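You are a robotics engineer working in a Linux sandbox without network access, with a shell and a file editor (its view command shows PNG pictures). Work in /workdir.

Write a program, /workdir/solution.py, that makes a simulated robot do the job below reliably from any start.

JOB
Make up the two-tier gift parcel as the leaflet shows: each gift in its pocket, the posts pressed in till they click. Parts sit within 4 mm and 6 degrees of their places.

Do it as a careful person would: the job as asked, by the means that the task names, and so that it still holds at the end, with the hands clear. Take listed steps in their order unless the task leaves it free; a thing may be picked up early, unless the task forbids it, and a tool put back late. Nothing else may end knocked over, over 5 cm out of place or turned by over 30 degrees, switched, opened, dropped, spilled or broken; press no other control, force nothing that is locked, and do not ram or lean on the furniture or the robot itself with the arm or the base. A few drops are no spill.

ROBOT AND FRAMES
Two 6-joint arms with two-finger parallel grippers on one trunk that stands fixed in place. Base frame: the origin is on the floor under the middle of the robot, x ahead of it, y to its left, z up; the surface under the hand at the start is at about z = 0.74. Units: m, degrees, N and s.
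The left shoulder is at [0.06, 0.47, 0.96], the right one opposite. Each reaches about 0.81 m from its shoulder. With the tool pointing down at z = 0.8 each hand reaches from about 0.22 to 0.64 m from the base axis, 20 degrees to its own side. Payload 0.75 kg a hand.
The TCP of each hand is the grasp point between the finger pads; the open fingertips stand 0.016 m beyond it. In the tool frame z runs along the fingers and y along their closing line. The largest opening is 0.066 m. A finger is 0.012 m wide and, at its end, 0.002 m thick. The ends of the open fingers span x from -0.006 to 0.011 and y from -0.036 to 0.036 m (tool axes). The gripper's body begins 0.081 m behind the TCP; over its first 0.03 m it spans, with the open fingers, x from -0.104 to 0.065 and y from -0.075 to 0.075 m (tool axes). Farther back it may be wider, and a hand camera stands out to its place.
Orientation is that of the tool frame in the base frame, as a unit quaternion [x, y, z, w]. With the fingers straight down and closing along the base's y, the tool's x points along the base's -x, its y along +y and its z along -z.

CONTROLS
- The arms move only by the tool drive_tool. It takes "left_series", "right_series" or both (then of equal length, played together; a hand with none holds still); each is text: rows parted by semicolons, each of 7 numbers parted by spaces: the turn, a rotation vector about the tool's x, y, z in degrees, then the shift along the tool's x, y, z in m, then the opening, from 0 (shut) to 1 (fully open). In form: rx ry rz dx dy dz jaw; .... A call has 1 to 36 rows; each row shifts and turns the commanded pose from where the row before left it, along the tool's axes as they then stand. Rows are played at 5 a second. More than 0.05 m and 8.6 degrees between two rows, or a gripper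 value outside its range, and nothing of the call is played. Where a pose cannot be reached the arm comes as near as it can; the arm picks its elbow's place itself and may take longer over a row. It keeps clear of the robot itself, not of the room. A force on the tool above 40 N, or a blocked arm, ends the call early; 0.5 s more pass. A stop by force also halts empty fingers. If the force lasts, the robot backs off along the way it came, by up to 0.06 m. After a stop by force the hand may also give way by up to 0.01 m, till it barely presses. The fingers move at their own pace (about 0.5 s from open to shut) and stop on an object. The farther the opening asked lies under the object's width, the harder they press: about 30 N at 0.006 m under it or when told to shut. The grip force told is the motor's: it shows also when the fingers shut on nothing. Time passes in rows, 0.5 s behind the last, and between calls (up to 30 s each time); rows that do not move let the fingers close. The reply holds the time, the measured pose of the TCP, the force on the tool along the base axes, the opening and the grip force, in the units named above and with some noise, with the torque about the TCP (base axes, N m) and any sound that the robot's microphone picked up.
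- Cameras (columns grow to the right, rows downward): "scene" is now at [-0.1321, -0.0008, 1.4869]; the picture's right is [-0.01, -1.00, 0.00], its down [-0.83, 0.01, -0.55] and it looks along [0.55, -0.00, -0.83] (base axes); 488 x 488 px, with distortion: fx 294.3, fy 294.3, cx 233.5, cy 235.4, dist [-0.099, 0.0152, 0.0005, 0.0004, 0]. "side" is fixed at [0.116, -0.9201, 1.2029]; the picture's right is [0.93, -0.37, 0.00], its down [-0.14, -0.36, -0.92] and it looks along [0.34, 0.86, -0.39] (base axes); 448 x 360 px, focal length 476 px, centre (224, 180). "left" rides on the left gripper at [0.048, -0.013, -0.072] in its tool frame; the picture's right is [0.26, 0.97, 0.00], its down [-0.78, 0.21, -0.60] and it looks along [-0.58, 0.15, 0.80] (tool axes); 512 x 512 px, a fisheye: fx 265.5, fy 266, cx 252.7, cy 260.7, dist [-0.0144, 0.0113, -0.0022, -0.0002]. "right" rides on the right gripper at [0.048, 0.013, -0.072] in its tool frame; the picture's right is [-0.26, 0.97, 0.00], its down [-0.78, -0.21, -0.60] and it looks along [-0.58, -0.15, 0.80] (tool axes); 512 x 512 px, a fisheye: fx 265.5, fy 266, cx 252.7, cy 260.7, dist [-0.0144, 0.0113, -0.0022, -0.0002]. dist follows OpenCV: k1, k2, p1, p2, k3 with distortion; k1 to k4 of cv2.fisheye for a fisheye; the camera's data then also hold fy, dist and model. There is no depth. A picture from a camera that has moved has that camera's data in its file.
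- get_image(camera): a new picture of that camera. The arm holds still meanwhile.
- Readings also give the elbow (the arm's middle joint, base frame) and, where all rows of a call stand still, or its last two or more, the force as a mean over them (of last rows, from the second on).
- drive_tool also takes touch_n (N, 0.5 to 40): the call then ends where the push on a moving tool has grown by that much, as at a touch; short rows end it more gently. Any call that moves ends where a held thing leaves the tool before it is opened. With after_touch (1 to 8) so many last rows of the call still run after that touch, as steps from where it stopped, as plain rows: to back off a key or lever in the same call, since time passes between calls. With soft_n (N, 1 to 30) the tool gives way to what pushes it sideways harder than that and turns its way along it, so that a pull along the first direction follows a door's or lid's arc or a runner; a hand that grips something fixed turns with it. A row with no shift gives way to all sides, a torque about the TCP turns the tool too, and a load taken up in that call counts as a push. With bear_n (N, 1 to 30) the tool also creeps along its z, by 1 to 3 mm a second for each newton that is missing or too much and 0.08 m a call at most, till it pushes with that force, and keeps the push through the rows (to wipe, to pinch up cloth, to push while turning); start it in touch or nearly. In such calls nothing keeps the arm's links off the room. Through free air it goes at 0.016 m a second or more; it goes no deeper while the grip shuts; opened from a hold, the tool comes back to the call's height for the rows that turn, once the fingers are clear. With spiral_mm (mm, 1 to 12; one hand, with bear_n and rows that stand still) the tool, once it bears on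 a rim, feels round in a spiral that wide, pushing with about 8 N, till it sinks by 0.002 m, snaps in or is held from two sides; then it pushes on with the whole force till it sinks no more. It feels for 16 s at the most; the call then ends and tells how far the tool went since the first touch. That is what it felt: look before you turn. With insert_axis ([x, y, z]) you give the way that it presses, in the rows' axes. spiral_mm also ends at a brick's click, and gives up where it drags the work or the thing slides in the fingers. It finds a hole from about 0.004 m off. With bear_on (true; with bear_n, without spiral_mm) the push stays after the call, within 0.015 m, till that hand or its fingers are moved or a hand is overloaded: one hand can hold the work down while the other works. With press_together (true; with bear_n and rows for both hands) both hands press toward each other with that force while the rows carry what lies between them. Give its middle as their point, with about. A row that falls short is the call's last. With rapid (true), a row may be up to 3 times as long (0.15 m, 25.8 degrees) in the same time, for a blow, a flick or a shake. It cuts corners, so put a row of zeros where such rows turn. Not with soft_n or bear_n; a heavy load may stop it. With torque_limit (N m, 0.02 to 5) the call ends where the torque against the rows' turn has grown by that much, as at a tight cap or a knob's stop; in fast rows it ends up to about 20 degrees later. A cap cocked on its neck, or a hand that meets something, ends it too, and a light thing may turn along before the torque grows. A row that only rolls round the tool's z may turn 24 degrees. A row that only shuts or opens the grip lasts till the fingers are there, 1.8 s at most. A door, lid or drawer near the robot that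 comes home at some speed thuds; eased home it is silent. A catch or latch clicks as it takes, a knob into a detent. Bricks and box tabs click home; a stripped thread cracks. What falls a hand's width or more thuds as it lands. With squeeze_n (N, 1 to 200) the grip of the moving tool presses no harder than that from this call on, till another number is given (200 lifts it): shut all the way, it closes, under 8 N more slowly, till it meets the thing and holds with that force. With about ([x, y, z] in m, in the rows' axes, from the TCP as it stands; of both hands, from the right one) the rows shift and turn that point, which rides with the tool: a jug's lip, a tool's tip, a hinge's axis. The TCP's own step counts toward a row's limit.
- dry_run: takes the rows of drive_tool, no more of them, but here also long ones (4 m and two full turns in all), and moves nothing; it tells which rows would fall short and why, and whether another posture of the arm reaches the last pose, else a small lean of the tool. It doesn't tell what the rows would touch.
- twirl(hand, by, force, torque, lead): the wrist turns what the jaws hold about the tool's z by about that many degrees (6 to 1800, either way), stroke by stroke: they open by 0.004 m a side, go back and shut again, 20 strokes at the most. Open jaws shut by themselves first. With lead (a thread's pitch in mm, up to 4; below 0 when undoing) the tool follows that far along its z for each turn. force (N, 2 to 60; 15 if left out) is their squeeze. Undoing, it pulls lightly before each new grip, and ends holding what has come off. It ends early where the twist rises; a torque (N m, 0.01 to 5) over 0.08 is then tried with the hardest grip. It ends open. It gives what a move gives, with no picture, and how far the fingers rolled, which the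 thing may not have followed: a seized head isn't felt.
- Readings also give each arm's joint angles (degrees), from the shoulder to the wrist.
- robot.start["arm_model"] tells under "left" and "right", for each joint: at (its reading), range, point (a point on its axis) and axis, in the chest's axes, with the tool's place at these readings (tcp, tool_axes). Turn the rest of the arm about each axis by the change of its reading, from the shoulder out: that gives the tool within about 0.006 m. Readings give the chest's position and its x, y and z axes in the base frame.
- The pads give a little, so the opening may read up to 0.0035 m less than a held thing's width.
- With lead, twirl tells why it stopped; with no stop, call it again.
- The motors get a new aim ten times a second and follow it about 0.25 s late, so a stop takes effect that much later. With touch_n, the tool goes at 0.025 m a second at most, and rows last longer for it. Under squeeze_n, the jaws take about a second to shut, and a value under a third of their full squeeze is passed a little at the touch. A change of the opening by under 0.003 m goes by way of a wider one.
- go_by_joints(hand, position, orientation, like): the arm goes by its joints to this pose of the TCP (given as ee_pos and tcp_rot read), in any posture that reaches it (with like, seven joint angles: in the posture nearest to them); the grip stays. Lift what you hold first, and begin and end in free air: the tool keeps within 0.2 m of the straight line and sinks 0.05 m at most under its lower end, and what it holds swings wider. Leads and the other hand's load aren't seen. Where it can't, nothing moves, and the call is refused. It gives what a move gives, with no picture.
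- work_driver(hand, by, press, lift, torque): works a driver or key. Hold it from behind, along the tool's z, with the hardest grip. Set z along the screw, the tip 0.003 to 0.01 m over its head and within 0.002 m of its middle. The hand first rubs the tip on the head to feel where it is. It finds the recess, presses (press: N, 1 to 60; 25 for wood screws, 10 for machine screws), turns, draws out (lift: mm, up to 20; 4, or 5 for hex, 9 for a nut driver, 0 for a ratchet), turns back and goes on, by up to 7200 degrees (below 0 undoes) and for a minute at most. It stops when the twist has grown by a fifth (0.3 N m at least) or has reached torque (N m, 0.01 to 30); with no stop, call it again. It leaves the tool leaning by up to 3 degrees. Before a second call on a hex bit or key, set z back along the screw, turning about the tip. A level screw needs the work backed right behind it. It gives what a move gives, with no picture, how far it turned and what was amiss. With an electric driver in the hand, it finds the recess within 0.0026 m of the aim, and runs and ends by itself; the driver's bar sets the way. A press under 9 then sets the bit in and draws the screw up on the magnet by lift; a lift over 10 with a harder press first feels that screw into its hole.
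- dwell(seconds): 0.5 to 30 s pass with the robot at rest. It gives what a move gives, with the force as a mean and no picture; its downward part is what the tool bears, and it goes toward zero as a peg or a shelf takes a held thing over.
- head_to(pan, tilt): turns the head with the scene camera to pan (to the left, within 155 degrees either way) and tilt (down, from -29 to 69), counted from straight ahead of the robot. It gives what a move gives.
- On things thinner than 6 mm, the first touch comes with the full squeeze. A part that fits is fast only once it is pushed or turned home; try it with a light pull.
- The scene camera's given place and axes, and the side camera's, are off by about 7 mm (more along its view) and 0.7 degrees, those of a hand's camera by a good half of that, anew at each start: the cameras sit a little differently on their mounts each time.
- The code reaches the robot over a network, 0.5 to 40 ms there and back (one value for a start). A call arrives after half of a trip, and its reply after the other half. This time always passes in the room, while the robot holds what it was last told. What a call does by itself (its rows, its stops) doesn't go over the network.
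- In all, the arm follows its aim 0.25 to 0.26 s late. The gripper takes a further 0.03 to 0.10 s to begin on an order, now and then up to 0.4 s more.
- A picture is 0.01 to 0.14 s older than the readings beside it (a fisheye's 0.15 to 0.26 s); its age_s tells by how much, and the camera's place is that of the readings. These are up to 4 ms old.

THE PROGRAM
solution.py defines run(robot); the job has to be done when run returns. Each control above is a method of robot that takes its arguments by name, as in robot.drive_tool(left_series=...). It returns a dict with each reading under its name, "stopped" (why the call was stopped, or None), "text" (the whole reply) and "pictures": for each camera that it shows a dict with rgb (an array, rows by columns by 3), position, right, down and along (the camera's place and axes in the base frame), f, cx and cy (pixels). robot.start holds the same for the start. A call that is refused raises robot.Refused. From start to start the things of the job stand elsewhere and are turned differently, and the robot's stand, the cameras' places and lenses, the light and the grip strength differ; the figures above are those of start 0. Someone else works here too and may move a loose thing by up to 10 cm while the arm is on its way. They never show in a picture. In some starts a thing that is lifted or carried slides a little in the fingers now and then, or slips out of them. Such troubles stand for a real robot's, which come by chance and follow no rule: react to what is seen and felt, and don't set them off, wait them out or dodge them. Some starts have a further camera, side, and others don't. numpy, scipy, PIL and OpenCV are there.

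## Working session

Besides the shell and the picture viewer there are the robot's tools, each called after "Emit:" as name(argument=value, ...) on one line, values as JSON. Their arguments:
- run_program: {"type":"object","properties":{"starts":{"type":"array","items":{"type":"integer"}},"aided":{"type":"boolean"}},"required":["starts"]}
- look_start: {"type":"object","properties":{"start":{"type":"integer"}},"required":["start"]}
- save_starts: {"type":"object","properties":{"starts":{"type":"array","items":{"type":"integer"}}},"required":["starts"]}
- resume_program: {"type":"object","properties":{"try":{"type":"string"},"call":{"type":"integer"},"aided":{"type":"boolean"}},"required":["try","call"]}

Start 0 reads:
t: 0.0
left_ee_pos: [0.3343, 0.117, 1.0223]
left_tcp_rot: [0.0, 1.0, 0.005, -0.004]
left_force: [-0.8, -0.2, 0.6]
left_wrist_torque: [-0.03, -0.02, -0.03]
left_grip_width: 0.0659
left_grasp_force: 0.1
left_joint angles: [52.2, 18.1, 0.0, 72.8, 0.0, 89.9, 52.1]
left_elbow: [0.1497, 0.3539, 1.225]
right_ee_pos: [0.3314, -0.1241, 1.0394]
right_tcp_rot: [-0.001, 1.0, -0.005, -0.003]
right_force: [0.0, 0.1, 0.7]
right_wrist_torque: [0.02, 0.01, 0.01]
right_grip_width: 0.066
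right_grasp_force: 0.2
right_joint angles: [51.9, 16.4, 0.0, 72.0, -0.1, 92.3, 51.8]
right_elbow: [0.1507, -0.3571, 1.2333]
chest position: [-0.0, -0.0001, 0.96]
chest axes: [[1.0, 0.0004, 0.0], [-0.0004, 1.0, 0.0], [0.0, 0.0, 1.0]]
head pan, tilt: [-0.5, 56.6]
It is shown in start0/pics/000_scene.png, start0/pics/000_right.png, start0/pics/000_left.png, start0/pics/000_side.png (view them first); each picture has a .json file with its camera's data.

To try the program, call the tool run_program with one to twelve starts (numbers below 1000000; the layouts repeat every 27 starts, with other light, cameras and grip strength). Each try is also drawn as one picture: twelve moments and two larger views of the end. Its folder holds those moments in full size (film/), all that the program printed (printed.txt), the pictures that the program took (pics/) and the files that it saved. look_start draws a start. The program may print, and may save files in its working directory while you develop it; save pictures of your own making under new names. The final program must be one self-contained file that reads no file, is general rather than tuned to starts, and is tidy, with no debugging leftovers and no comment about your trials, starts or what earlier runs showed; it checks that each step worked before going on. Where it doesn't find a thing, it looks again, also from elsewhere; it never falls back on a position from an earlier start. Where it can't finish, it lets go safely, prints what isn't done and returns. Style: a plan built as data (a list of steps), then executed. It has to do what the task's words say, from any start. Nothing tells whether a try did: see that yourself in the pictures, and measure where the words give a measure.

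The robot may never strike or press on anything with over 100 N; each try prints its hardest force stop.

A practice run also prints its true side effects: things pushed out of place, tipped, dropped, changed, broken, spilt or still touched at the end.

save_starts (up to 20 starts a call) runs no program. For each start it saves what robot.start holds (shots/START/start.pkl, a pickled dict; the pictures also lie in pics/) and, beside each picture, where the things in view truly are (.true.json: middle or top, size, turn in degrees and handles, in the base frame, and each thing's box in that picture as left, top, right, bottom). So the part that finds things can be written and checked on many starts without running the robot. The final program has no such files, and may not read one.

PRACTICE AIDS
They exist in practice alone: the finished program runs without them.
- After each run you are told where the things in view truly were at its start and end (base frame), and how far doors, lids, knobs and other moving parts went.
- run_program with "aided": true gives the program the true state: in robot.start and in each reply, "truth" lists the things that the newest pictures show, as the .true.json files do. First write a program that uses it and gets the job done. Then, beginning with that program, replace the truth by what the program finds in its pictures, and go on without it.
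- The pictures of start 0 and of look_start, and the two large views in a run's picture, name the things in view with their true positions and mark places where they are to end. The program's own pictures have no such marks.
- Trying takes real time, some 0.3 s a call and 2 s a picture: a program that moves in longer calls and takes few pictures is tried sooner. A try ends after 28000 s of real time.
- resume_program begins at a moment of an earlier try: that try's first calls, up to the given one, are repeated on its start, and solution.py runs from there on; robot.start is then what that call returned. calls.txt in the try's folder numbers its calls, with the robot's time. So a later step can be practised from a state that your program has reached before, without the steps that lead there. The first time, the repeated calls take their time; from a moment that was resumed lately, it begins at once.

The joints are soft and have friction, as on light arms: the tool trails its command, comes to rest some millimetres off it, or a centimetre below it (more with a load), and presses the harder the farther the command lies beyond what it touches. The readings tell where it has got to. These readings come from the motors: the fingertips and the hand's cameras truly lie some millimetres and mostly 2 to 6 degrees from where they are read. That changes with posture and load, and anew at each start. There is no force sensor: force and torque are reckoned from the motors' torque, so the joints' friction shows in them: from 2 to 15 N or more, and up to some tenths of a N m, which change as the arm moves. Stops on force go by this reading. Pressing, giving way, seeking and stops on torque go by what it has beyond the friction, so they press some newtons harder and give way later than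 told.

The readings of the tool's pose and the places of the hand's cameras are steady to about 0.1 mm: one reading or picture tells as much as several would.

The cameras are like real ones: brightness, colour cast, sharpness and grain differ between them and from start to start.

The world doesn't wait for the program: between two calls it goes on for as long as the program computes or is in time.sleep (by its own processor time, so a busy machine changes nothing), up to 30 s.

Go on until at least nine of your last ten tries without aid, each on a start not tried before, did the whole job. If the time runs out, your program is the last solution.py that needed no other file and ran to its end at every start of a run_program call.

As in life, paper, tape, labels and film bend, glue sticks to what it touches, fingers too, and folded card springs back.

```bash
cd /workdir; ls -laR . | head -50; cat start0/pics/*.json; nproc; free -g; python3 -c "import cv2, scipy, numpy; print(cv2.__version__, scipy.__version__, numpy.__version__)"; pip list 2>/dev/null
```

```text
.:
total 16
drwxr-xr-x  4 agent agent 4096 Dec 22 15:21 .
drwxr-xr-x 22 root  root  4096 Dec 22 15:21 ..
drwxr-xr-x  2 agent agent 4096 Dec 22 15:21 pics
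drwxr-xr-x  3 agent agent 4096 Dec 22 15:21 start0

./pics:
total 8
drwxr-xr-x 2 agent agent 4096 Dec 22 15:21 .
drwxr-xr-x 4 agent agent 4096 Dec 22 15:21 ..

./start0:
total 12
drwxr-xr-x 3 agent agent 4096 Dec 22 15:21 .
drwxr-xr-x 4 agent agent 4096 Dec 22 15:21 ..
drwxr-xr-x 2 agent agent 4096 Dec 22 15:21 pics

./start0/pics:
total 1340
drwxr-xr-x 2 agent agent   4096 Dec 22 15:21 .
drwxr-xr-x 3 agent agent   4096 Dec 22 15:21 ..
-rw-r--r-- 1 agent agent    275 Jan  1  1970 000_left.json
-rw-r--r-- 1 agent agent 379727 Jan  1  1970 000_left.png
-rw-r--r-- 1 agent agent    279 Jan  1  1970 000_right.json
-rw-r--r-- 1 agent agent 366471 Jan  1  1970 000_right.png
-rw-r--r-- 1 agent agent    275 Jan  1  1970 000_scene.json
-rw-r--r-- 1 agent agent 314600 Jan  1  1970 000_scene.png
-rw-r--r-- 1 agent agent    197 Jan  1  1970 000_side.json
-rw-r--r-- 1 agent agent 281907 Jan  1  1970 000_side.png
{"position": [0.2868, 0.1031, 1.0955], "right": [-0.2563, 0.9666, 0.012], "down": [0.7798, 0.1994, 0.5933], "along": [0.5711, 0.1615, -0.8049], "f": 265.5, "cx": 252.7, "cy": 260.7, "fy": 266.0, "dist": [-0.0144, 0.0113, -0.0022, -0.0002], "model": "fisheye", "age_s": 0.231}{"position": [0.2832, -0.1117, 1.1122], "right": [0.2537, 0.9672, -0.0114], "down": [0.7796, -0.1975, 0.5943], "along": [0.5726, -0.1596, -0.8042], "f": 265.5, "cx": 252.7, "cy": 260.7, "fy": 266.0, "dist": [-0.0144, 0.0113, -0.0022, -0.0002], "model": "fisheye", "age_s": 0.168}{"position": [-0.1321, -0.0008, 1.4869], "right": [-0.0088, -1.0, 0.0], "down": [-0.8348, 0.0073, -0.5505], "along": [0.5505, -0.0048, -0.8348], "f": 294.3, "cx": 233.5, "cy": 235.4, "fy": 294.3, "dist": [-0.099, 0.0152, 0.0005, 0.0004, 0], "model": "radial", "age_s": 0.033}{"position": [0.116, -0.9201, 1.2029], "right": [0.9306, -0.3661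, 0.0], "down": [-0.1426, -0.3625, -0.921], "along": [0.3372, 0.8571, -0.3896], "f": 476.4, "cx": 224.0, "cy": 180.0, "age_s": 0.022}2
               total        used        free      shared  buff/cache   available
Mem:               3           0           3           0           0           3
Swap:              0           0           0
4.12.0 1.16.1 2.3.5
```

View /workdir/start0/pics/000_scene.png

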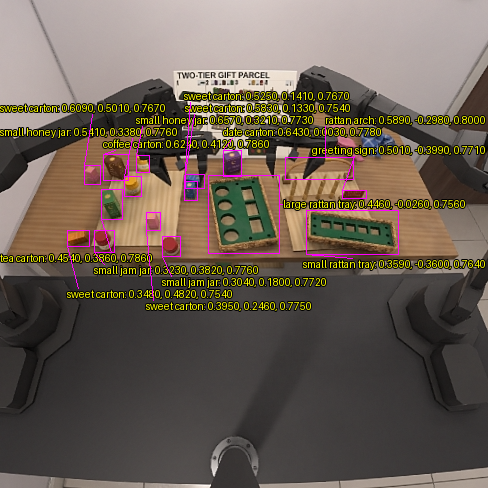

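View /workdir/start0/pics/000_right.png

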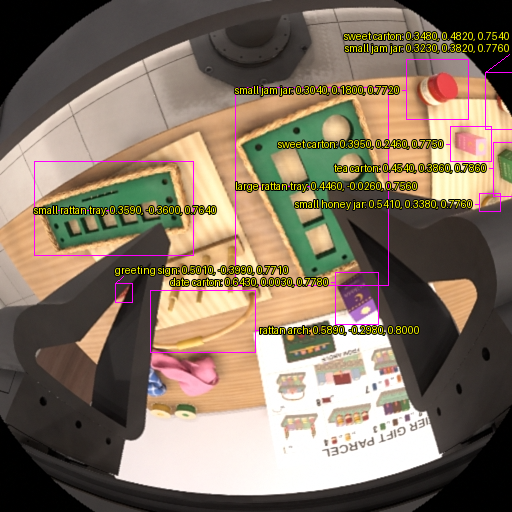

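View /workdir/start0/pics/000_left.png

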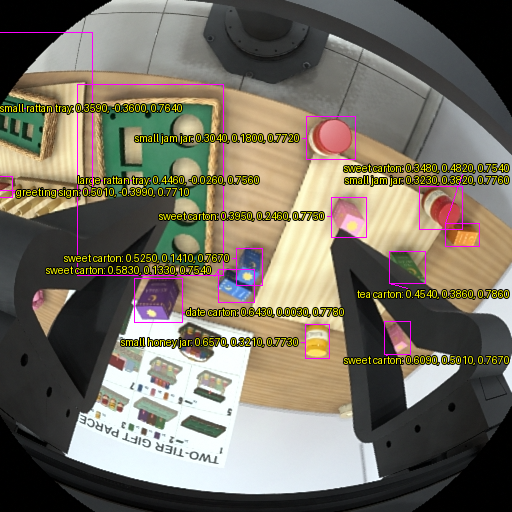

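View /workdir/start0/pics/000_side.png

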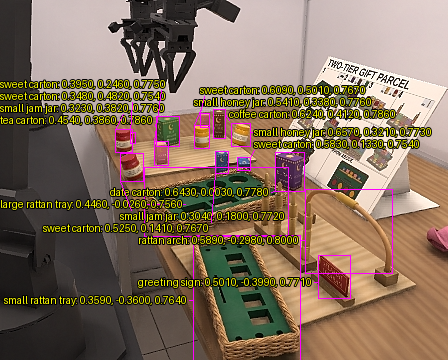

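Emit:
save_starts(starts=[0,1,2,3,4,5,6,7,8,9,10,11,12,13,14,15,16,17,18,19])

```text
shots/0: start.pkl, pics/000_scene.true.json, pics/000_right.true.json, pics/000_left.true.json, pics/000_side.true.json
shots/1: start.pkl, pics/000_scene.true.json, pics/000_right.true.json, pics/000_left.true.json, pics/000_side.true.json
shots/2: start.pkl, pics/000_scene.true.json, pics/000_right.true.json, pics/000_left.true.json, pics/000_side.true.json
shots/3: start.pkl, pics/000_scene.true.json, pics/000_right.true.json, pics/000_left.true.json, pics/000_side.true.json
shots/4: start.pkl, pics/000_scene.true.json, pics/000_right.true.json, pics/000_left.true.json, pics/000_side.true.json
shots/5: start.pkl, pics/000_scene.true.json, pics/000_right.true.json, pics/000_left.true.json, pics/000_side.true.json
shots/6: start.pkl, pics/000_scene.true.json, pics/000_right.true.json, pics/000_left.true.json, pics/000_side.true.json
shots/7: start.pkl, pics/000_scene.true.json, pics/000_right.true.json, pics/000_left.true.json, pics/000_side.true.json
shots/8: start.pkl, pics/000_scene.true.json, pics/000_right.true.json, pics/000_left.true.json, pics/000_side.true.json
shots/9: start.pkl, pics/000_scene.true.json, pics/000_right.true.json, pics/000_left.true.json, pics/000_side.true.json
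shots/10: start.pkl, pics/000_scene.true.json, pics/000_right.true.json, pics/000_left.true.json, pics/000_side.true.json
shots/11: start.pkl, pics/000_scene.true.json, pics/000_right.true.json, pics/000_left.true.json, pics/000_side.true.json
shots/12: start.pkl, pics/000_scene.true.json, pics/000_right.true.json, pics/000_left.true.json, pics/000_side.true.json
shots/13: start.pkl, pics/000_scene.true.json, pics/000_right.true.json, pics/000_left.true.json, pics/000_side.true.json
shots/14: start.pkl, pics/000_scene.true.json, pics/000_right.true.json, pics/000_left.true.json, pics/000_side.true.json
shots/15: start.pkl, pics/000_scene.true.json, pics/000_right.true.json, pics/000_left.true.json, pics/000_side.true.json
shots/16: start.pkl, pics/000_scene.true.json, pics/000_right.true.json, pics/000_left.true.json, pics/000_side.true.json
shots/17: start.pkl, pics/000_scene.true.json, pics/000_right.true.json, pics/000_left.true.json, pics/000_side.true.json
shots/18: start.pkl, pics/000_scene.true.json, pics/000_right.true.json, pics/000_left.true.json, pics/000_side.true.json
shots/19: start.pkl, pics/000_scene.true.json, pics/000_right.true.json, pics/000_left.true.json, pics/000_side.true.json
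```

Emit:
save_starts(starts=[20,21,22,23,24,25,26])

```text
shots/20: start.pkl, pics/000_scene.true.json, pics/000_right.true.json, pics/000_left.true.json, pics/000_side.true.json
shots/21: start.pkl, pics/000_scene.true.json, pics/000_right.true.json, pics/000_left.true.json, pics/000_side.true.json
shots/22: start.pkl, pics/000_scene.true.json, pics/000_right.true.json, pics/000_left.true.json, pics/000_side.true.json
shots/23: start.pkl, pics/000_scene.true.json, pics/000_right.true.json, pics/000_left.true.json, pics/000_side.true.json
shots/24: start.pkl, pics/000_scene.true.json, pics/000_right.true.json, pics/000_left.true.json, pics/000_side.true.json
shots/25: start.pkl, pics/000_scene.true.json, pics/000_right.true.json, pics/000_left.true.json, pics/000_side.true.json
shots/26: start.pkl, pics/000_scene.true.json, pics/000_right.true.json, pics/000_left.true.json, pics/000_side.true.json
```

Emit:
look_start(start=1)

```text
t: 0.0
left_ee_pos: [0.2774, 0.0861, 1.0557]
left_tcp_rot: [0.0, 1.0, 0.005, -0.003]
left_force: [0.5, 0.1, 0.6]
left_wrist_torque: [0.0, -0.02, 0.0]
left_grip_width: 0.0661
left_grasp_force: 0.0
left_joint angles: [60.5, 17.0, 0.0, 68.1, 0.0, 95.6, 60.4]
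left_elbow: [0.1311, 0.3432, 1.227]
right_ee_pos: [0.3386, -0.2461, 1.0629]
right_tcp_rot: [0.0, 1.0, -0.003, -0.004]
right_force: [-0.2, 0.8, 0.2]
right_wrist_torque: [0.0, 0.02, 0.01]
right_grip_width: 0.0662
right_grasp_force: 0.1
right_joint angles: [38.8, -0.1, 0.0, 89.6, 0.0, 91.1, 38.8]
right_elbow: [0.1051, -0.4324, 1.2589]
chest position: [-0.0, 0.0002, 0.96]
chest axes: [[1.0, 0.0004, 0.0], [-0.0004, 1.0, 0.0], [0.0, 0.0, 1.0]]
head pan, tilt: [-2.9, 53.2]
pictures: runs/003_start1/pics/000_scene.png, runs/003_start1/pics/000_right.png, runs/003_start1/pics/000_left.png, runs/003_start1/pics/000_side.png
```

```bash
cd /workdir; ls shots/0/pics shots/1/pics; cat shots/0/pics/000_scene.true.json | python3 -m json.tool --compact | fold -w 200; python3 -c "
import pickle
s=pickle.load(open('shots/0/start.pkl','rb'))
for k,v in s.items():
    if k!='pictures': print(k,v)
for k,v in s['pictures'].items():
    print(k,{a:b for a,b in v.items() if a!='rgb'})
"
```

```text
shots/0/pics:
000_left.json
000_left.png
000_left.true.json
000_right.json
000_right.png
000_right.true.json
000_scene.json
000_scene.png
000_scene.true.json
000_side.json
000_side.png
000_side.true.json

shots/1/pics:
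000_left.json
000_left.png
000_left.true.json
000_right.json
000_right.png
000_right.true.json
000_scene.json
000_scene.png
000_scene.true.json
000_side.json
000_side.png
000_side.true.json
{"time_s":0.0,"things":[{"name":"large rattan tray","centre":[0.446,-0.026,0.756],"size":[0.27,0.18,0.032],"yaw":-170.0,"tilt":0,"foot_top_z":[0.74,0.772],"box":[208,175,279,253]},{"name":"tea carton"
,"centre":[0.454,0.386,0.786],"size":[0.056,0.034,0.076],"yaw":-160.0,"tilt":0,"foot_top_z":[0.748,0.824],"box":[101,189,122,219]},{"name":"coffee carton","centre":[0.624,0.412,0.786],"size":[0.056,0.
034,0.076],"yaw":-115.0,"tilt":0,"foot_top_z":[0.748,0.824],"box":[103,154,128,180]},{"name":"date carton","centre":[0.643,0.003,0.778],"size":[0.056,0.034,0.076],"yaw":113.0,"tilt":0,"foot_top_z":[0.
74,0.816],"box":[223,150,241,176]},{"name":"small jam jar","centre":[0.323,0.382,0.776],"size":[0.044,0.044,0.056],"yaw":-34.0,"tilt":0,"foot_top_z":[0.748,0.804],"box":[94,230,114,252]},{"name":"smal
l honey jar","centre":[0.541,0.338,0.776],"size":[0.044,0.044,0.056],"yaw":-92.0,"tilt":0,"foot_top_z":[0.748,0.804],"box":[124,176,141,196]},{"name":"small jam jar","centre":[0.304,0.18,0.772],"size"
:[0.044,0.044,0.056],"yaw":-174.0,"tilt":15,"foot_top_z":[0.739,0.805],"box":[162,236,180,256]},{"name":"small honey jar","centre":[0.657,0.321,0.773],"size":[0.044,0.044,0.056],"yaw":-38.0,"tilt":17,
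"foot_top_z":[0.737,0.808],"box":[136,155,149,172]},{"name":"small rattan tray","centre":[0.359,-0.36,0.764],"size":[0.268,0.104,0.032],"yaw":-100.0,"tilt":0,"foot_top_z":[0.748,0.78],"box":[306,210,3
98,254]},{"name":"sweet carton","centre":[0.583,0.133,0.754],"size":[0.028,0.028,0.054],"yaw":-103.0,"tilt":90,"foot_top_z":[0.74,0.768],"box":[185,174,204,188]},{"name":"sweet carton","centre":[0.609
,0.501,0.767],"size":[0.028,0.028,0.054],"yaw":-110.0,"tilt":0,"foot_top_z":[0.74,0.794],"box":[84,165,100,184]},{"name":"sweet carton","centre":[0.348,0.482,0.754],"size":[0.028,0.028,0.054],"yaw":10
1.0,"tilt":90,"foot_top_z":[0.74,0.768],"box":[67,230,89,246]},{"name":"sweet carton","centre":[0.395,0.246,0.775],"size":[0.028,0.028,0.054],"yaw":-91.0,"tilt":0,"foot_top_z":[0.748,0.802],"box":[146
,212,160,230]},{"name":"sweet carton","centre":[0.525,0.141,0.767],"size":[0.028,0.028,0.054],"yaw":171.0,"tilt":0,"foot_top_z":[0.74,0.794],"box":[184,181,197,200]},{"name":"greeting sign","centre":[
0.501,-0.399,0.771],"size":[0.07,0.003,0.046],"yaw":-86.0,"tilt":0,"foot_top_z":[0.748,0.794],"box":[342,190,366,198]},{"name":"rattan arch","centre":[0.589,-0.298,0.8],"size":[0.235,0.015,0.104],"yaw
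":-86.0,"tilt":0,"foot_top_z":[0.748,0.851],"box":[285,157,353,179]}]}
stopped None
text t: 0.0
left_ee_pos: [0.3343, 0.117, 1.0223]
left_tcp_rot: [0.0, 1.0, 0.005, -0.004]
left_force: [-0.8, -0.2, 0.6]
left_wrist_torque: [-0.03, -0.02, -0.03]
left_grip_width: 0.0659
left_grasp_force: 0.1
left_joint angles: [52.2, 18.1, 0.0, 72.8, 0.0, 89.9, 52.1]
left_elbow: [0.1497, 0.3539, 1.225]
right_ee_pos: [0.3314, -0.1241, 1.0394]
right_tcp_rot: [-0.001, 1.0, -0.005, -0.003]
right_force: [0.0, 0.1, 0.7]
right_wrist_torque: [0.02, 0.01, 0.01]
right_grip_width: 0.066
right_grasp_force: 0.2
right_joint angles: [51.9, 16.4, 0.0, 72.0, -0.1, 92.3, 51.8]
right_elbow: [0.1507, -0.3571, 1.2333]
chest position: [-0.0, -0.0001, 0.96]
chest axes: [[1.0, 0.0004, 0.0], [-0.0004, 1.0, 0.0], [0.0, 0.0, 1.0]]
head pan, tilt: [-0.5, 56.6]
t 0.0
left_ee_pos [0.3343, 0.117, 1.0223]
left_tcp_rot [0.0, 1.0, 0.005, -0.004]
left_force [-0.8, -0.2, 0.6]
left_wrist_torque [-0.03, -0.02, -0.03]
left_grip_width 0.0659
left_grasp_force 0.1
left_joint angles [52.2, 18.1, 0.0, 72.8, 0.0, 89.9, 52.1]
left_elbow [0.1497, 0.3539, 1.225]
right_ee_pos [0.3314, -0.1241, 1.0394]
right_tcp_rot [-0.001, 1.0, -0.005, -0.003]
right_force [0.0, 0.1, 0.7]
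right_wrist_torque [0.02, 0.01, 0.01]
right_grip_width 0.066
right_grasp_force 0.2
right_joint angles [51.9, 16.4, 0.0, 72.0, -0.1, 92.3, 51.8]
right_elbow [0.1507, -0.3571, 1.2333]
chest position [-0.0, -0.0001, 0.96]
chest axes [[1.0, 0.0004, 0.0], [-0.0004, 1.0, 0.0], [0.0, 0.0, 1.0]]
head pan, tilt [-0.5, 56.6]
arm_model {'left': {'at': [52.17, 18.08, 0.0, 72.81, -0.02, 89.86, 52.12], 'range': [[-175.0, 175.0], [-104.0, 70.0], [0.0, 0.0], [2.0, 178.0], [-175.0, 175.0], [-105.0, 126.0], [-175.0, 175.0]], 'point': [[0.06, 0.47, -0.048], [0.06, 0.47, 0.0], [0.06, 0.47, 0.0], [0.1518, 0.3517, 0.2667], [0.2745, 0.1938, 0.2636], [0.3358, 0.1148, 0.262], [0.335, 0.1159, 0.1573]], 'axis': [[0.0, 0.0, -1.0], [0.7898, 0.6133, 0.0], [0.0, 0.0, 0.0], [0.7898, 0.6133, 0.0], [-0.6132, 0.7897, 0.0156], [0.7898, 0.6133, 0.0004], [0.0077, -0.0106, 0.9999]], 'slides': [False, False, False, False, False, False, False], 'tcp': [0.3343, 0.1169, 0.0623], 'tool_axes': [[-1.0, 0.0001, 0.0069], [0.0002, 0.9999, 0.0106], [-0.0069, 0.0106, -0.9999]]}, 'right': {'at': [51.89, 16.44, 0.0, 71.98, -0.06, 92.26, 51.75], 'range': [[-175.0, 175.0], [-104.0, 70.0], [0.0, 0.0], [2.0, 178.0], [-175.0, 175.0], [-105.0, 126.0], [-175.0, 175.0]], 'point': [[0.06, -0.47, -0.0481], [0.06, -0.47, 0.0], [0.06, -0.47, 0.0], [0.1476, -0.3583, 0.2709], [0.271, -0.2009, 0.2764], [0.3327, -0.1223, 0.2792], [0.332, -0.1233, 0.1744]], 'axis': [[0.0, 0.0, 1.0], [-0.7869, 0.6171, 0.0], [0.0, 0.0, 0.0], [-0.7869, 0.6171, 0.0], [0.6169, 0.7866, 0.0276], [-0.7868, 0.6171, -0.001], [-0.0065, -0.01, -0.9999]], 'slides': [False, False, False, False, False, False, False], 'tcp': [0.3315, -0.1243, 0.0794], 'tool_axes': [[-1.0, -0.0016, 0.0057], [-0.0017, 0.9999, -0.01], [-0.0057, -0.01, -0.9999]]}}
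scene {'position': array([-1.3210e-01, -8.0000e-04,  1.4869e+00]), 'right': array([-0.0088, -1.    ,  0.    ]), 'down': array([-0.8348,  0.0073, -0.5505]), 'along': array([ 0.5505, -0.0048, -0.8348]), 'f': 294.3, 'cx': 233.5, 'cy': 235.4, 'fy': 294.3, 'dist': array([-0.099 ,  0.0152,  0.0005,  0.0004,  0.    ]), 'model': 'radial', 'age_s': 0.033}
right {'position': array([ 0.2832, -0.1117,  1.1122]), 'right': array([ 0.2537,  0.9672, -0.0114]), 'down': array([ 0.7796, -0.1975,  0.5943]), 'along': array([ 0.5726, -0.1596, -0.8042]), 'f': 265.5, 'cx': 252.7, 'cy': 260.7, 'fy': 266.0, 'dist': array([-0.0144,  0.0113, -0.0022, -0.0002]), 'model': 'fisheye', 'age_s': 0.168}
left {'position': array([0.2868, 0.1031, 1.0955]), 'right': array([-0.2563,  0.9666,  0.012 ]), 'down': array([0.7798, 0.1994, 0.5933]), 'along': array([ 0.5711,  0.1615, -0.8049]), 'f': 265.5, 'cx': 252.7, 'cy': 260.7, 'fy': 266.0, 'dist': array([-0.0144,  0.0113, -0.0022, -0.0002]), 'model': 'fisheye', 'age_s': 0.231}
side {'position': array([ 0.116 , -0.9201,  1.2029]), 'right': array([ 0.9306, -0.3661,  0.    ]), 'down': array([-0.1426, -0.3625, -0.921 ]), 'along': array([ 0.3372,  0.8571, -0.3896]), 'f': 476.4, 'cx': 224.0, 'cy': 180.0, 'age_s': 0.022}
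```

View /workdir/runs/003_start1/pics/000_scene.png

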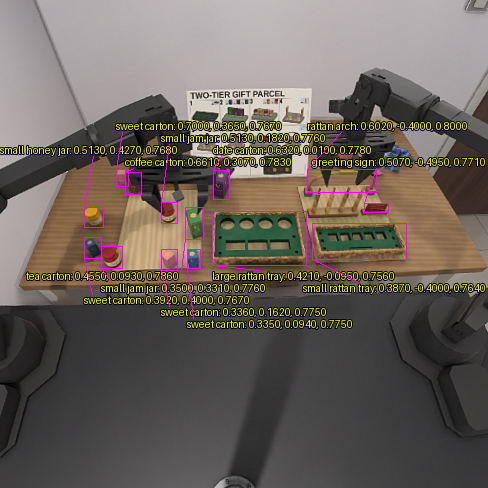

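```bash
cd /workdir; mkdir -p tmp; cat > tmp/mont.py <<'E'
import cv2, numpy as np, sys
ims=[]
for s in range(27):
    im=cv2.imread(f'shots/{s}/pics/000_scene.png')
    print(s, im.shape, cv2.imread(f'shots/{s}/pics/000_side.png').shape)
    im=im[50:320,0:488]
    im=cv2.resize(im,(732,405),interpolation=cv2.INTER_CUBIC)
    cv2.putText(im,str(s),(5,25),0,1,(0,0,255),2)
    ims.append(im)
while len(ims)%8: ims.append(ims[0]*0)
for k in range(0,len(ims),8):
    cv2.imwrite(f'tmp/m{k//8}.png',np.vstack([np.hstack(ims[k+2*i:k+2*i+2]) for i in range(4)]))
E
python3 tmp/mont.py
```

```text
0 (488, 488, 3) (360, 448, 3)
1 (488, 488, 3) (360, 448, 3)
2 (488, 488, 3) (360, 448, 3)
3 (488, 488, 3) (360, 448, 3)
4 (488, 488, 3) (360, 448, 3)
5 (488, 488, 3) (360, 448, 3)
6 (488, 488, 3) (360, 448, 3)
7 (488, 488, 3) (360, 448, 3)
8 (488, 488, 3) (360, 448, 3)
9 (488, 488, 3) (360, 448, 3)
10 (488, 488, 3) (360, 448, 3)
11 (488, 488, 3) (360, 448, 3)
12 (488, 488, 3) (360, 448, 3)
13 (488, 488, 3) (360, 448, 3)
14 (488, 488, 3) (360, 448, 3)
15 (488, 488, 3) (360, 448, 3)
16 (488, 488, 3) (360, 448, 3)
17 (488, 488, 3) (360, 448, 3)
18 (488, 488, 3) (360, 448, 3)
19 (488, 488, 3) (360, 448, 3)
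20 (488, 488, 3) (360, 448, 3)
21 (488, 488, 3) (360, 448, 3)
22 (488, 488, 3) (360, 448, 3)
23 (488, 488, 3) (360, 448, 3)
24 (488, 488, 3) (360, 448, 3)
25 (488, 488, 3) (360, 448, 3)
26 (488, 488, 3) (360, 448, 3)
```

View /workdir/tmp/m0.png

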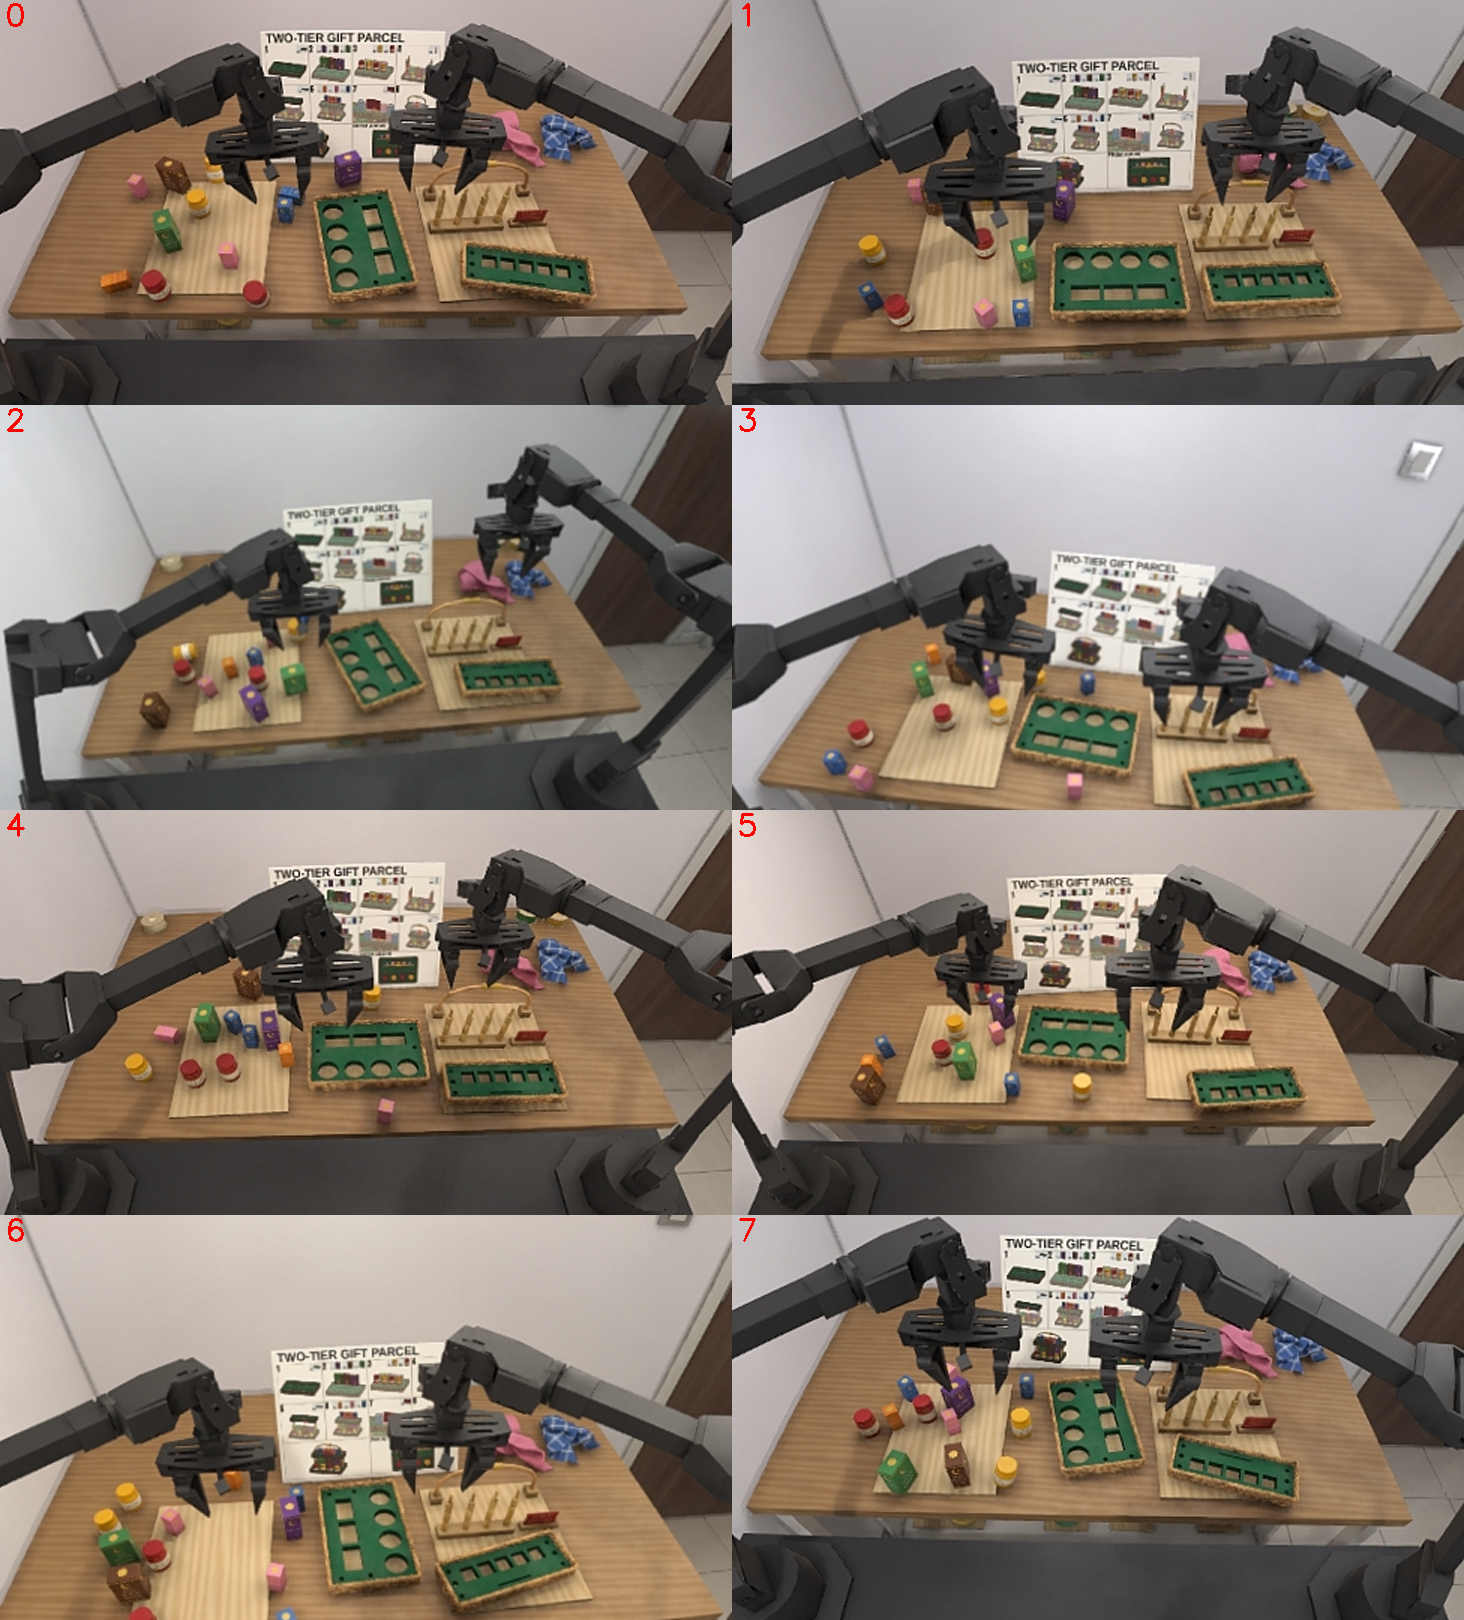

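```bash
cd /workdir; cat > tmp/truth.py <<'E'
import json,glob
def load(s):
    T={}
    for c in ['scene','left','right','side']:
        for t in json.load(open(f'/workdir/shots/{s}/pics/000_{c}.true.json'))['things']:
            T[(t['name'],tuple(t['centre']))]=t
    return list(T.values())
if __name__=='__main__':
  names=set()
  for s in range(27):
    T=load(s)
    o=[]
    for t in T:
        names.add((t['name'],tuple(t['size'])))
        n=t['name']
        if 'tray' in n or 'arch' in n: o.append(f"{n.split()[0][0].upper()}({t['centre'][0]:.2f},{t['centre'][1]:.2f},{t['centre'][2]:.3f} y{t['yaw']:.0f} t{t['tilt']})")
    g=[t for t in T if 'carton' in t['name'] or 'jar' in t['name']]
    o2=[f"{t['name'].replace('small ','').split()[0]}:{t['tilt']}" for t in g if t['tilt']>1]
    print(s,' '.join(o),len(g),'x %.2f-%.2f y %.2f-%.2f'%(min(t['centre'][0] for t in g),max(t['centre'][0] for t in g),min(t['centre'][1] for t in g),max(t['centre'][1] for t in g)),' '.join(o2))
  for n in sorted(names): print(n)
E
python3 tmp/truth.py
```

```text
0 L(0.45,-0.03,0.756 y-170 t0) S(0.36,-0.36,0.764 y-100 t0) R(0.59,-0.30,0.800 y-86 t0) 12 x 0.30-0.66 y 0.00-0.50 jam:15 honey:17 sweet:90 sweet:90
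1 L(0.42,-0.10,0.756 y89 t0) S(0.39,-0.40,0.764 y-90 t0) R(0.60,-0.40,0.800 y-90 t0) 12 x 0.34-0.70 y 0.01-0.43 coffee:11
2 L(0.49,-0.11,0.756 y-161 t0) S(0.39,-0.46,0.764 y88 t0) R(0.60,-0.40,0.800 y-90 t0) 12 x 0.36-0.68 y 0.06-0.43 honey:90 sweet:50
3 L(0.48,0.06,0.756 y83 t0) S(0.37,-0.31,0.764 y103 t0) R(0.60,-0.25,0.800 y-90 t0) 12 x 0.30-0.70 y 0.05-0.58 
4 L(0.43,-0.05,0.756 y-89 t0) S(0.34,-0.35,0.764 y-90 t0) R(0.55,-0.35,0.800 y-90 t0) 12 x 0.27-0.65 y -0.08-0.47 sweet:90
5 L(0.52,0.02,0.756 y-95 t0) S(0.36,-0.39,0.764 y94 t0) R(0.61,-0.30,0.800 y-93 t0) 12 x 0.34-0.76 y -0.00-0.51 jam:13
6 L(0.48,-0.07,0.756 y4 t0) S(0.36,-0.34,0.764 y-76 t0) R(0.56,-0.35,0.800 y-89 t0) 12 x 0.27-0.65 y 0.07-0.48 
7 L(0.52,-0.02,0.756 y-170 t0) S(0.39,-0.32,0.764 y75 t0) R(0.60,-0.30,0.800 y-90 t0) 12 x 0.34-0.64 y 0.13-0.49 honey:15
8 L(0.48,-0.10,0.756 y-90 t0) S(0.42,-0.42,0.764 y-85 t0) R(0.59,-0.40,0.800 y-87 t0) 12 x 0.34-0.70 y -0.07-0.42 
9 L(0.48,-0.10,0.756 y-90 t0) S(0.38,-0.39,0.764 y-91 t0) R(0.60,-0.40,0.800 y-91 t0) 12 x 0.33-0.70 y -0.01-0.45 sweet:90
10 L(0.44,0.01,0.756 y-91 t0) S(0.34,-0.30,0.764 y-90 t0) R(0.55,-0.30,0.800 y-90 t0) 12 x 0.30-0.72 y -0.06-0.51 
11 L(0.49,-0.00,0.756 y-10 t0) S(0.39,-0.30,0.764 y-90 t0) R(0.60,-0.30,0.800 y-90 t0) 12 x 0.38-0.70 y 0.17-0.52 date:90
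12 L(0.55,0.09,0.756 y170 t0) S(0.43,-0.23,0.764 y-111 t0) R(0.65,-0.25,0.800 y-90 t0) 12 x 0.35-0.72 y 0.03-0.57 
13 L(0.46,0.03,0.756 y169 t0) S(0.38,-0.39,0.764 y74 t0) R(0.60,-0.29,0.800 y-91 t0) 12 x 0.35-0.71 y 0.23-0.49 tea:14 coffee:90 jam:13 sweet:90
14 L(0.48,0.01,0.756 y-90 t0) S(0.38,-0.30,0.764 y-89 t0) R(0.59,-0.30,0.800 y-89 t0) 12 x 0.30-0.70 y -0.01-0.50 date:9
15 L(0.49,-0.11,0.756 y-88 t0) S(0.38,-0.40,0.764 y-90 t0) R(0.60,-0.40,0.800 y-90 t0) 12 x 0.34-0.69 y -0.06-0.40 
16 L(0.41,-0.01,0.756 y-176 t0) S(0.34,-0.33,0.764 y-90 t0) R(0.55,-0.35,0.800 y-90 t0) 12 x 0.34-0.65 y -0.04-0.47 sweet:90
17 L(0.47,0.01,0.756 y26 t0) S(0.39,-0.30,0.764 y-90 t0) R(0.60,-0.30,0.800 y-90 t0) 12 x 0.30-0.78 y 0.18-0.50 honey:15
18 L(0.42,-0.05,0.756 y-92 t0) S(0.32,-0.40,0.764 y-104 t0) R(0.55,-0.35,0.800 y-90 t0) 12 x 0.31-0.64 y 0.06-0.44 sweet:90
19 L(0.49,0.00,0.756 y-94 t0) S(0.39,-0.30,0.764 y-90 t0) R(0.60,-0.30,0.800 y-90 t0) 12 x 0.33-0.77 y -0.10-0.53 tea:11
20 L(0.44,-0.10,0.756 y-94 t0) S(0.33,-0.50,0.764 y100 t0) R(0.55,-0.40,0.800 y-90 t0) 12 x 0.28-0.75 y 0.01-0.40 
21 L(0.48,0.01,0.756 y-92 t0) S(0.39,-0.30,0.764 y-90 t0) R(0.60,-0.30,0.800 y-90 t0) 12 x 0.30-0.69 y -0.09-0.49 
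22 L(0.43,0.06,0.756 y-90 t0) S(0.34,-0.25,0.764 y-90 t0) R(0.55,-0.25,0.800 y-90 t0) 12 x 0.29-0.67 y 0.13-0.57 tea:90
23 L(0.51,-0.00,0.756 y1 t0) S(0.39,-0.35,0.764 y-90 t0) R(0.60,-0.35,0.800 y-90 t0) 12 x 0.31-0.77 y 0.06-0.48 coffee:90 jam:17
24 L(0.48,-0.10,0.756 y-90 t0) S(0.40,-0.38,0.764 y-96 t0) R(0.60,-0.40,0.800 y-90 t0) 12 x 0.30-0.70 y -0.02-0.40 jam:15
25 L(0.42,-0.10,0.756 y15 t0) S(0.34,-0.40,0.764 y-90 t0) R(0.55,-0.40,0.800 y-90 t0) 12 x 0.28-0.65 y 0.05-0.40 coffee:10 sweet:90
26 L(0.48,-0.09,0.756 y-96 t0) S(0.35,-0.47,0.764 y83 t0) R(0.55,-0.40,0.800 y-89 t0) 12 x 0.28-0.65 y -0.06-0.41 tea:90 honey:13 sweet:90
('coffee carton', (0.056, 0.034, 0.076))
('date carton', (0.056, 0.034, 0.076))
('greeting sign', (0.07, 0.003, 0.046))
('large rattan tray', (0.27, 0.18, 0.032))
('rattan arch', (0.235, 0.015, 0.104))
('small honey jar', (0.044, 0.044, 0.056))
('small jam jar', (0.044, 0.044, 0.056))
('small rattan tray', (0.268, 0.104, 0.032))
('sweet carton', (0.028, 0.028, 0.054))
('tea carton', (0.056, 0.034, 0.076))
```

View /workdir/tmp/m1.png

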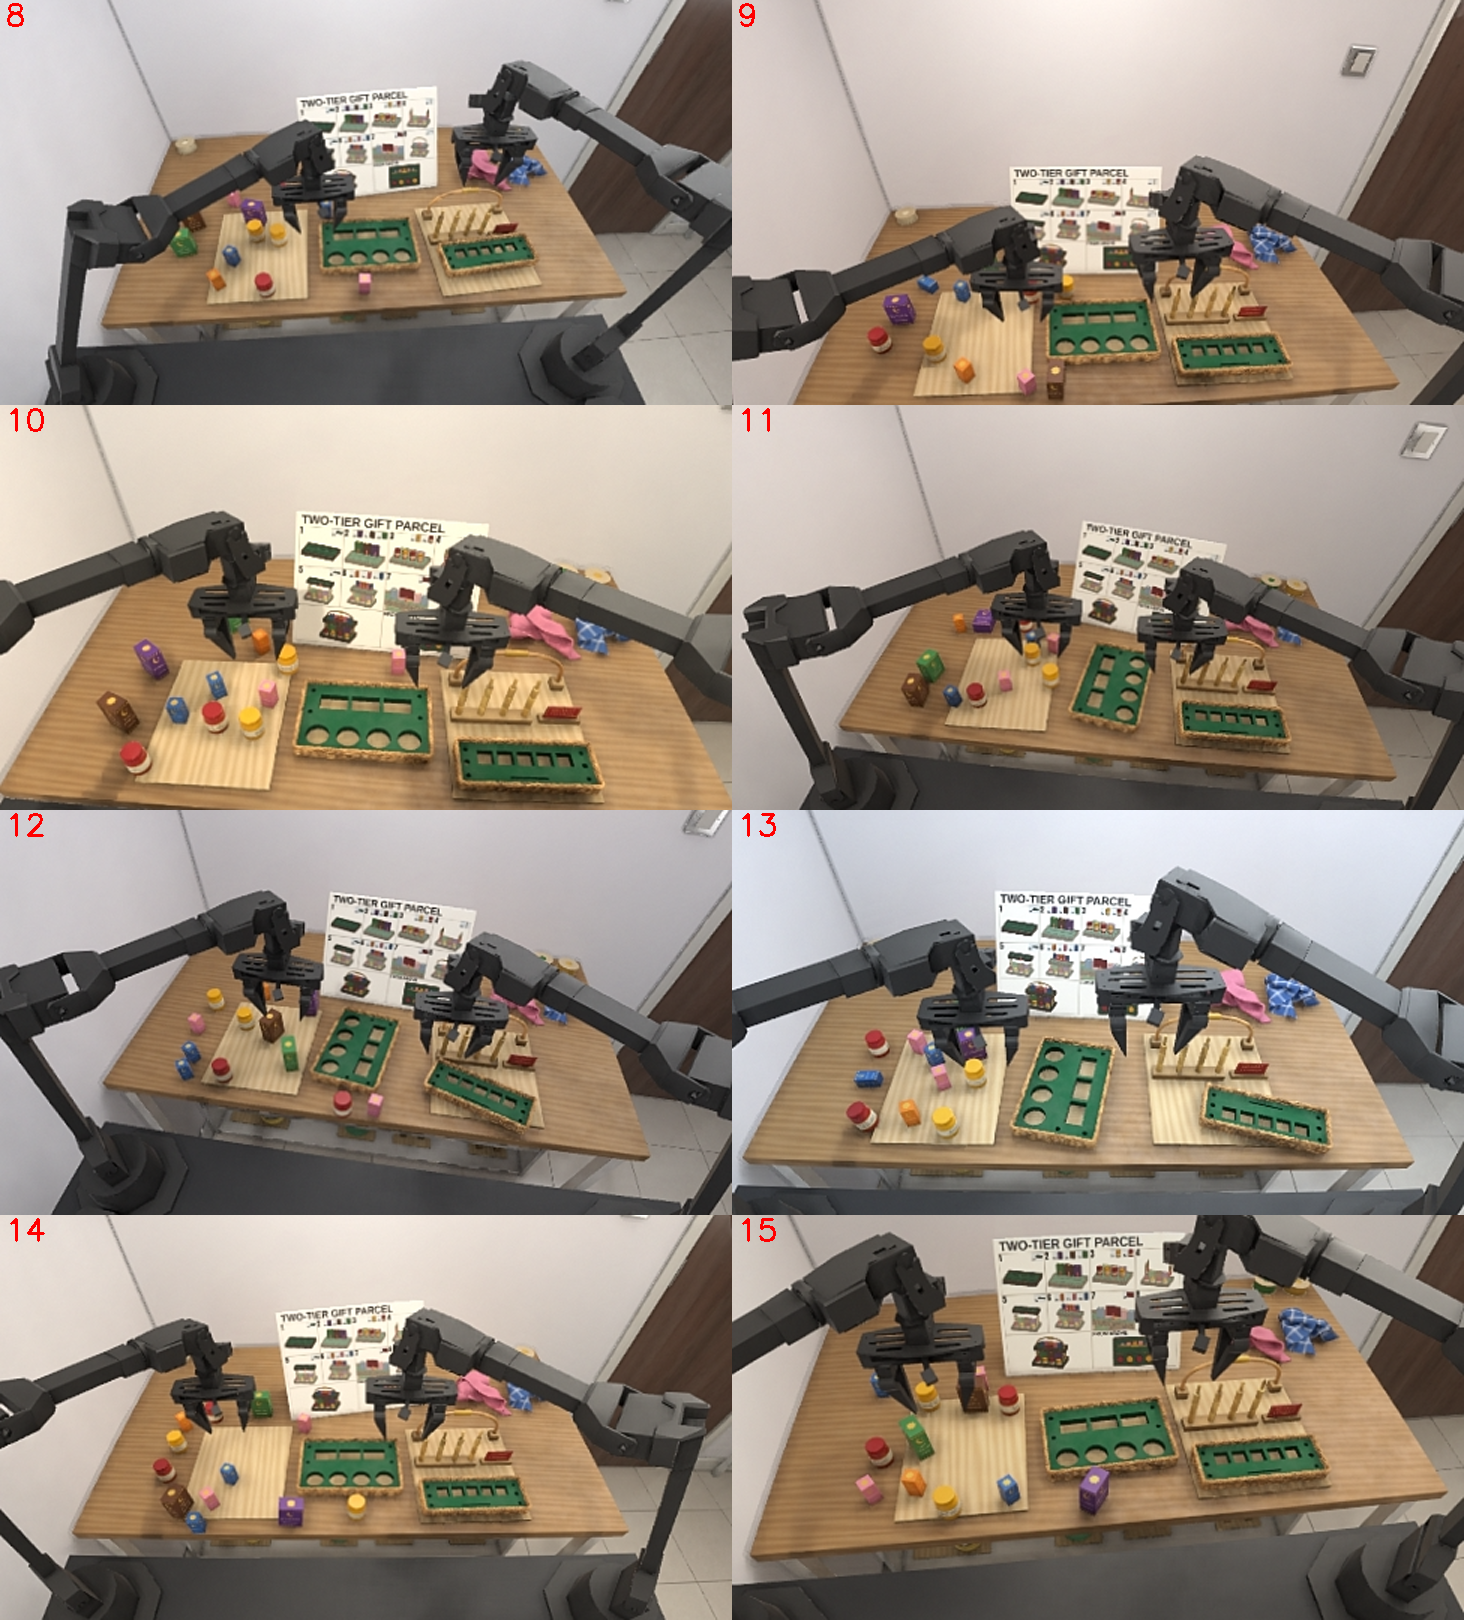

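```bash
cd /workdir; cat > solution.py <<'E'
import numpy as np, time, pickle
from scipy.spatial.transform import Rotation as Rot
DOWN=np.array([[-1,0,0],[0,1,0],[0,0,-1.]])
def Rz(a): return Rot.from_euler('z',a,degrees=True).as_matrix()
def Ry(a): return Rot.from_euler('y',a,degrees=True).as_matrix()
def Rx(a): return Rot.from_euler('x',a,degrees=True).as_matrix()
def run(robot):
    last=robot.start
    cmd={h:(np.array(last[h+'_ee_pos']),Rot.from_quat(last[h+'_tcp_rot']).as_matrix()) for h in ('left','right')}
    def move(h,p,R,jaw=1):
        p=np.array(p,float)
        p0,R0=cmd[h]
        rv=Rot.from_matrix(R0.T@R).as_rotvec()
        n=int(max(np.linalg.norm(p-p0)/0.03,np.degrees(np.linalg.norm(rv))/8))+1
        rows=[];Rc=R0
        for i in range(n):
            d=Rc.T@((p-p0)/n)
            rows.append(' '.join('%.5f'%v for v in [*np.degrees(rv/n),*d,jaw]))
            Rc=Rc@Rot.from_rotvec(rv/n).as_matrix()
        t=time.time()
        r=robot.drive_tool(**{h+'_series':';'.join(rows)})
        cmd[h]=(p,R)
        Rm=Rot.from_quat(r[h+'_tcp_rot']).as_matrix()
        print(h,'cmd',p,'err',np.round(np.array(r[h+'_ee_pos'])-p,4),np.round(np.degrees(Rot.from_matrix(Rm@R.T).as_rotvec()),2),r[h+'_force'],r['stopped'],list(r.get('pictures',{})),'%.1fs'%(time.time()-t))
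        return r
    def pic(c):
        t=time.time(); r=robot.get_image(camera=c); print('pic',c,'%.1fs'%(time.time()-t)); return r
    r=move('left',[0.3,0.5,1.08],DOWN)
    print(r['text']); print(r.keys())
    move('right',[0.3,-0.5,1.08],DOWN)
    r=robot.head_to(pan=0,tilt=45); print(r['text'])
    r=pic('scene'); print(r['text'])
    pic('side')
    move('right',[0.55,-0.1,1.0],DOWN); pic('right')
    for p in ([0.70,-0.02,0.96],[0.76,0.07,0.96],[0.76,-0.05,0.96],[0.70,0.07,0.88],[0.70,-0.05,0.88]):
        move('right',p,Rz(15)@Ry(-25)@DOWN); robot.dwell(seconds=0.5); pic('right')
    move('right',[0.55,-0.1,1.0],DOWN)
    for p in ([0.45,-0.03,0.88],[0.42,-0.03,0.82],[0.5,-0.25,0.92],[0.5,-0.36,0.90],[0.36,-0.36,0.88],[0.36,-0.3,0.82]):
        move('right',p,DOWN); robot.dwell(seconds=0.5); pic('right')
    r=move('right',[0.36,-0.3,0.92],DOWN,0); robot.dwell(seconds=0.5); r=pic('right')
    print(r['text']); print(r.get('truth'))
    print([a for a in dir(robot) if not a.startswith('_')])
E
```

```text
(no output)
```

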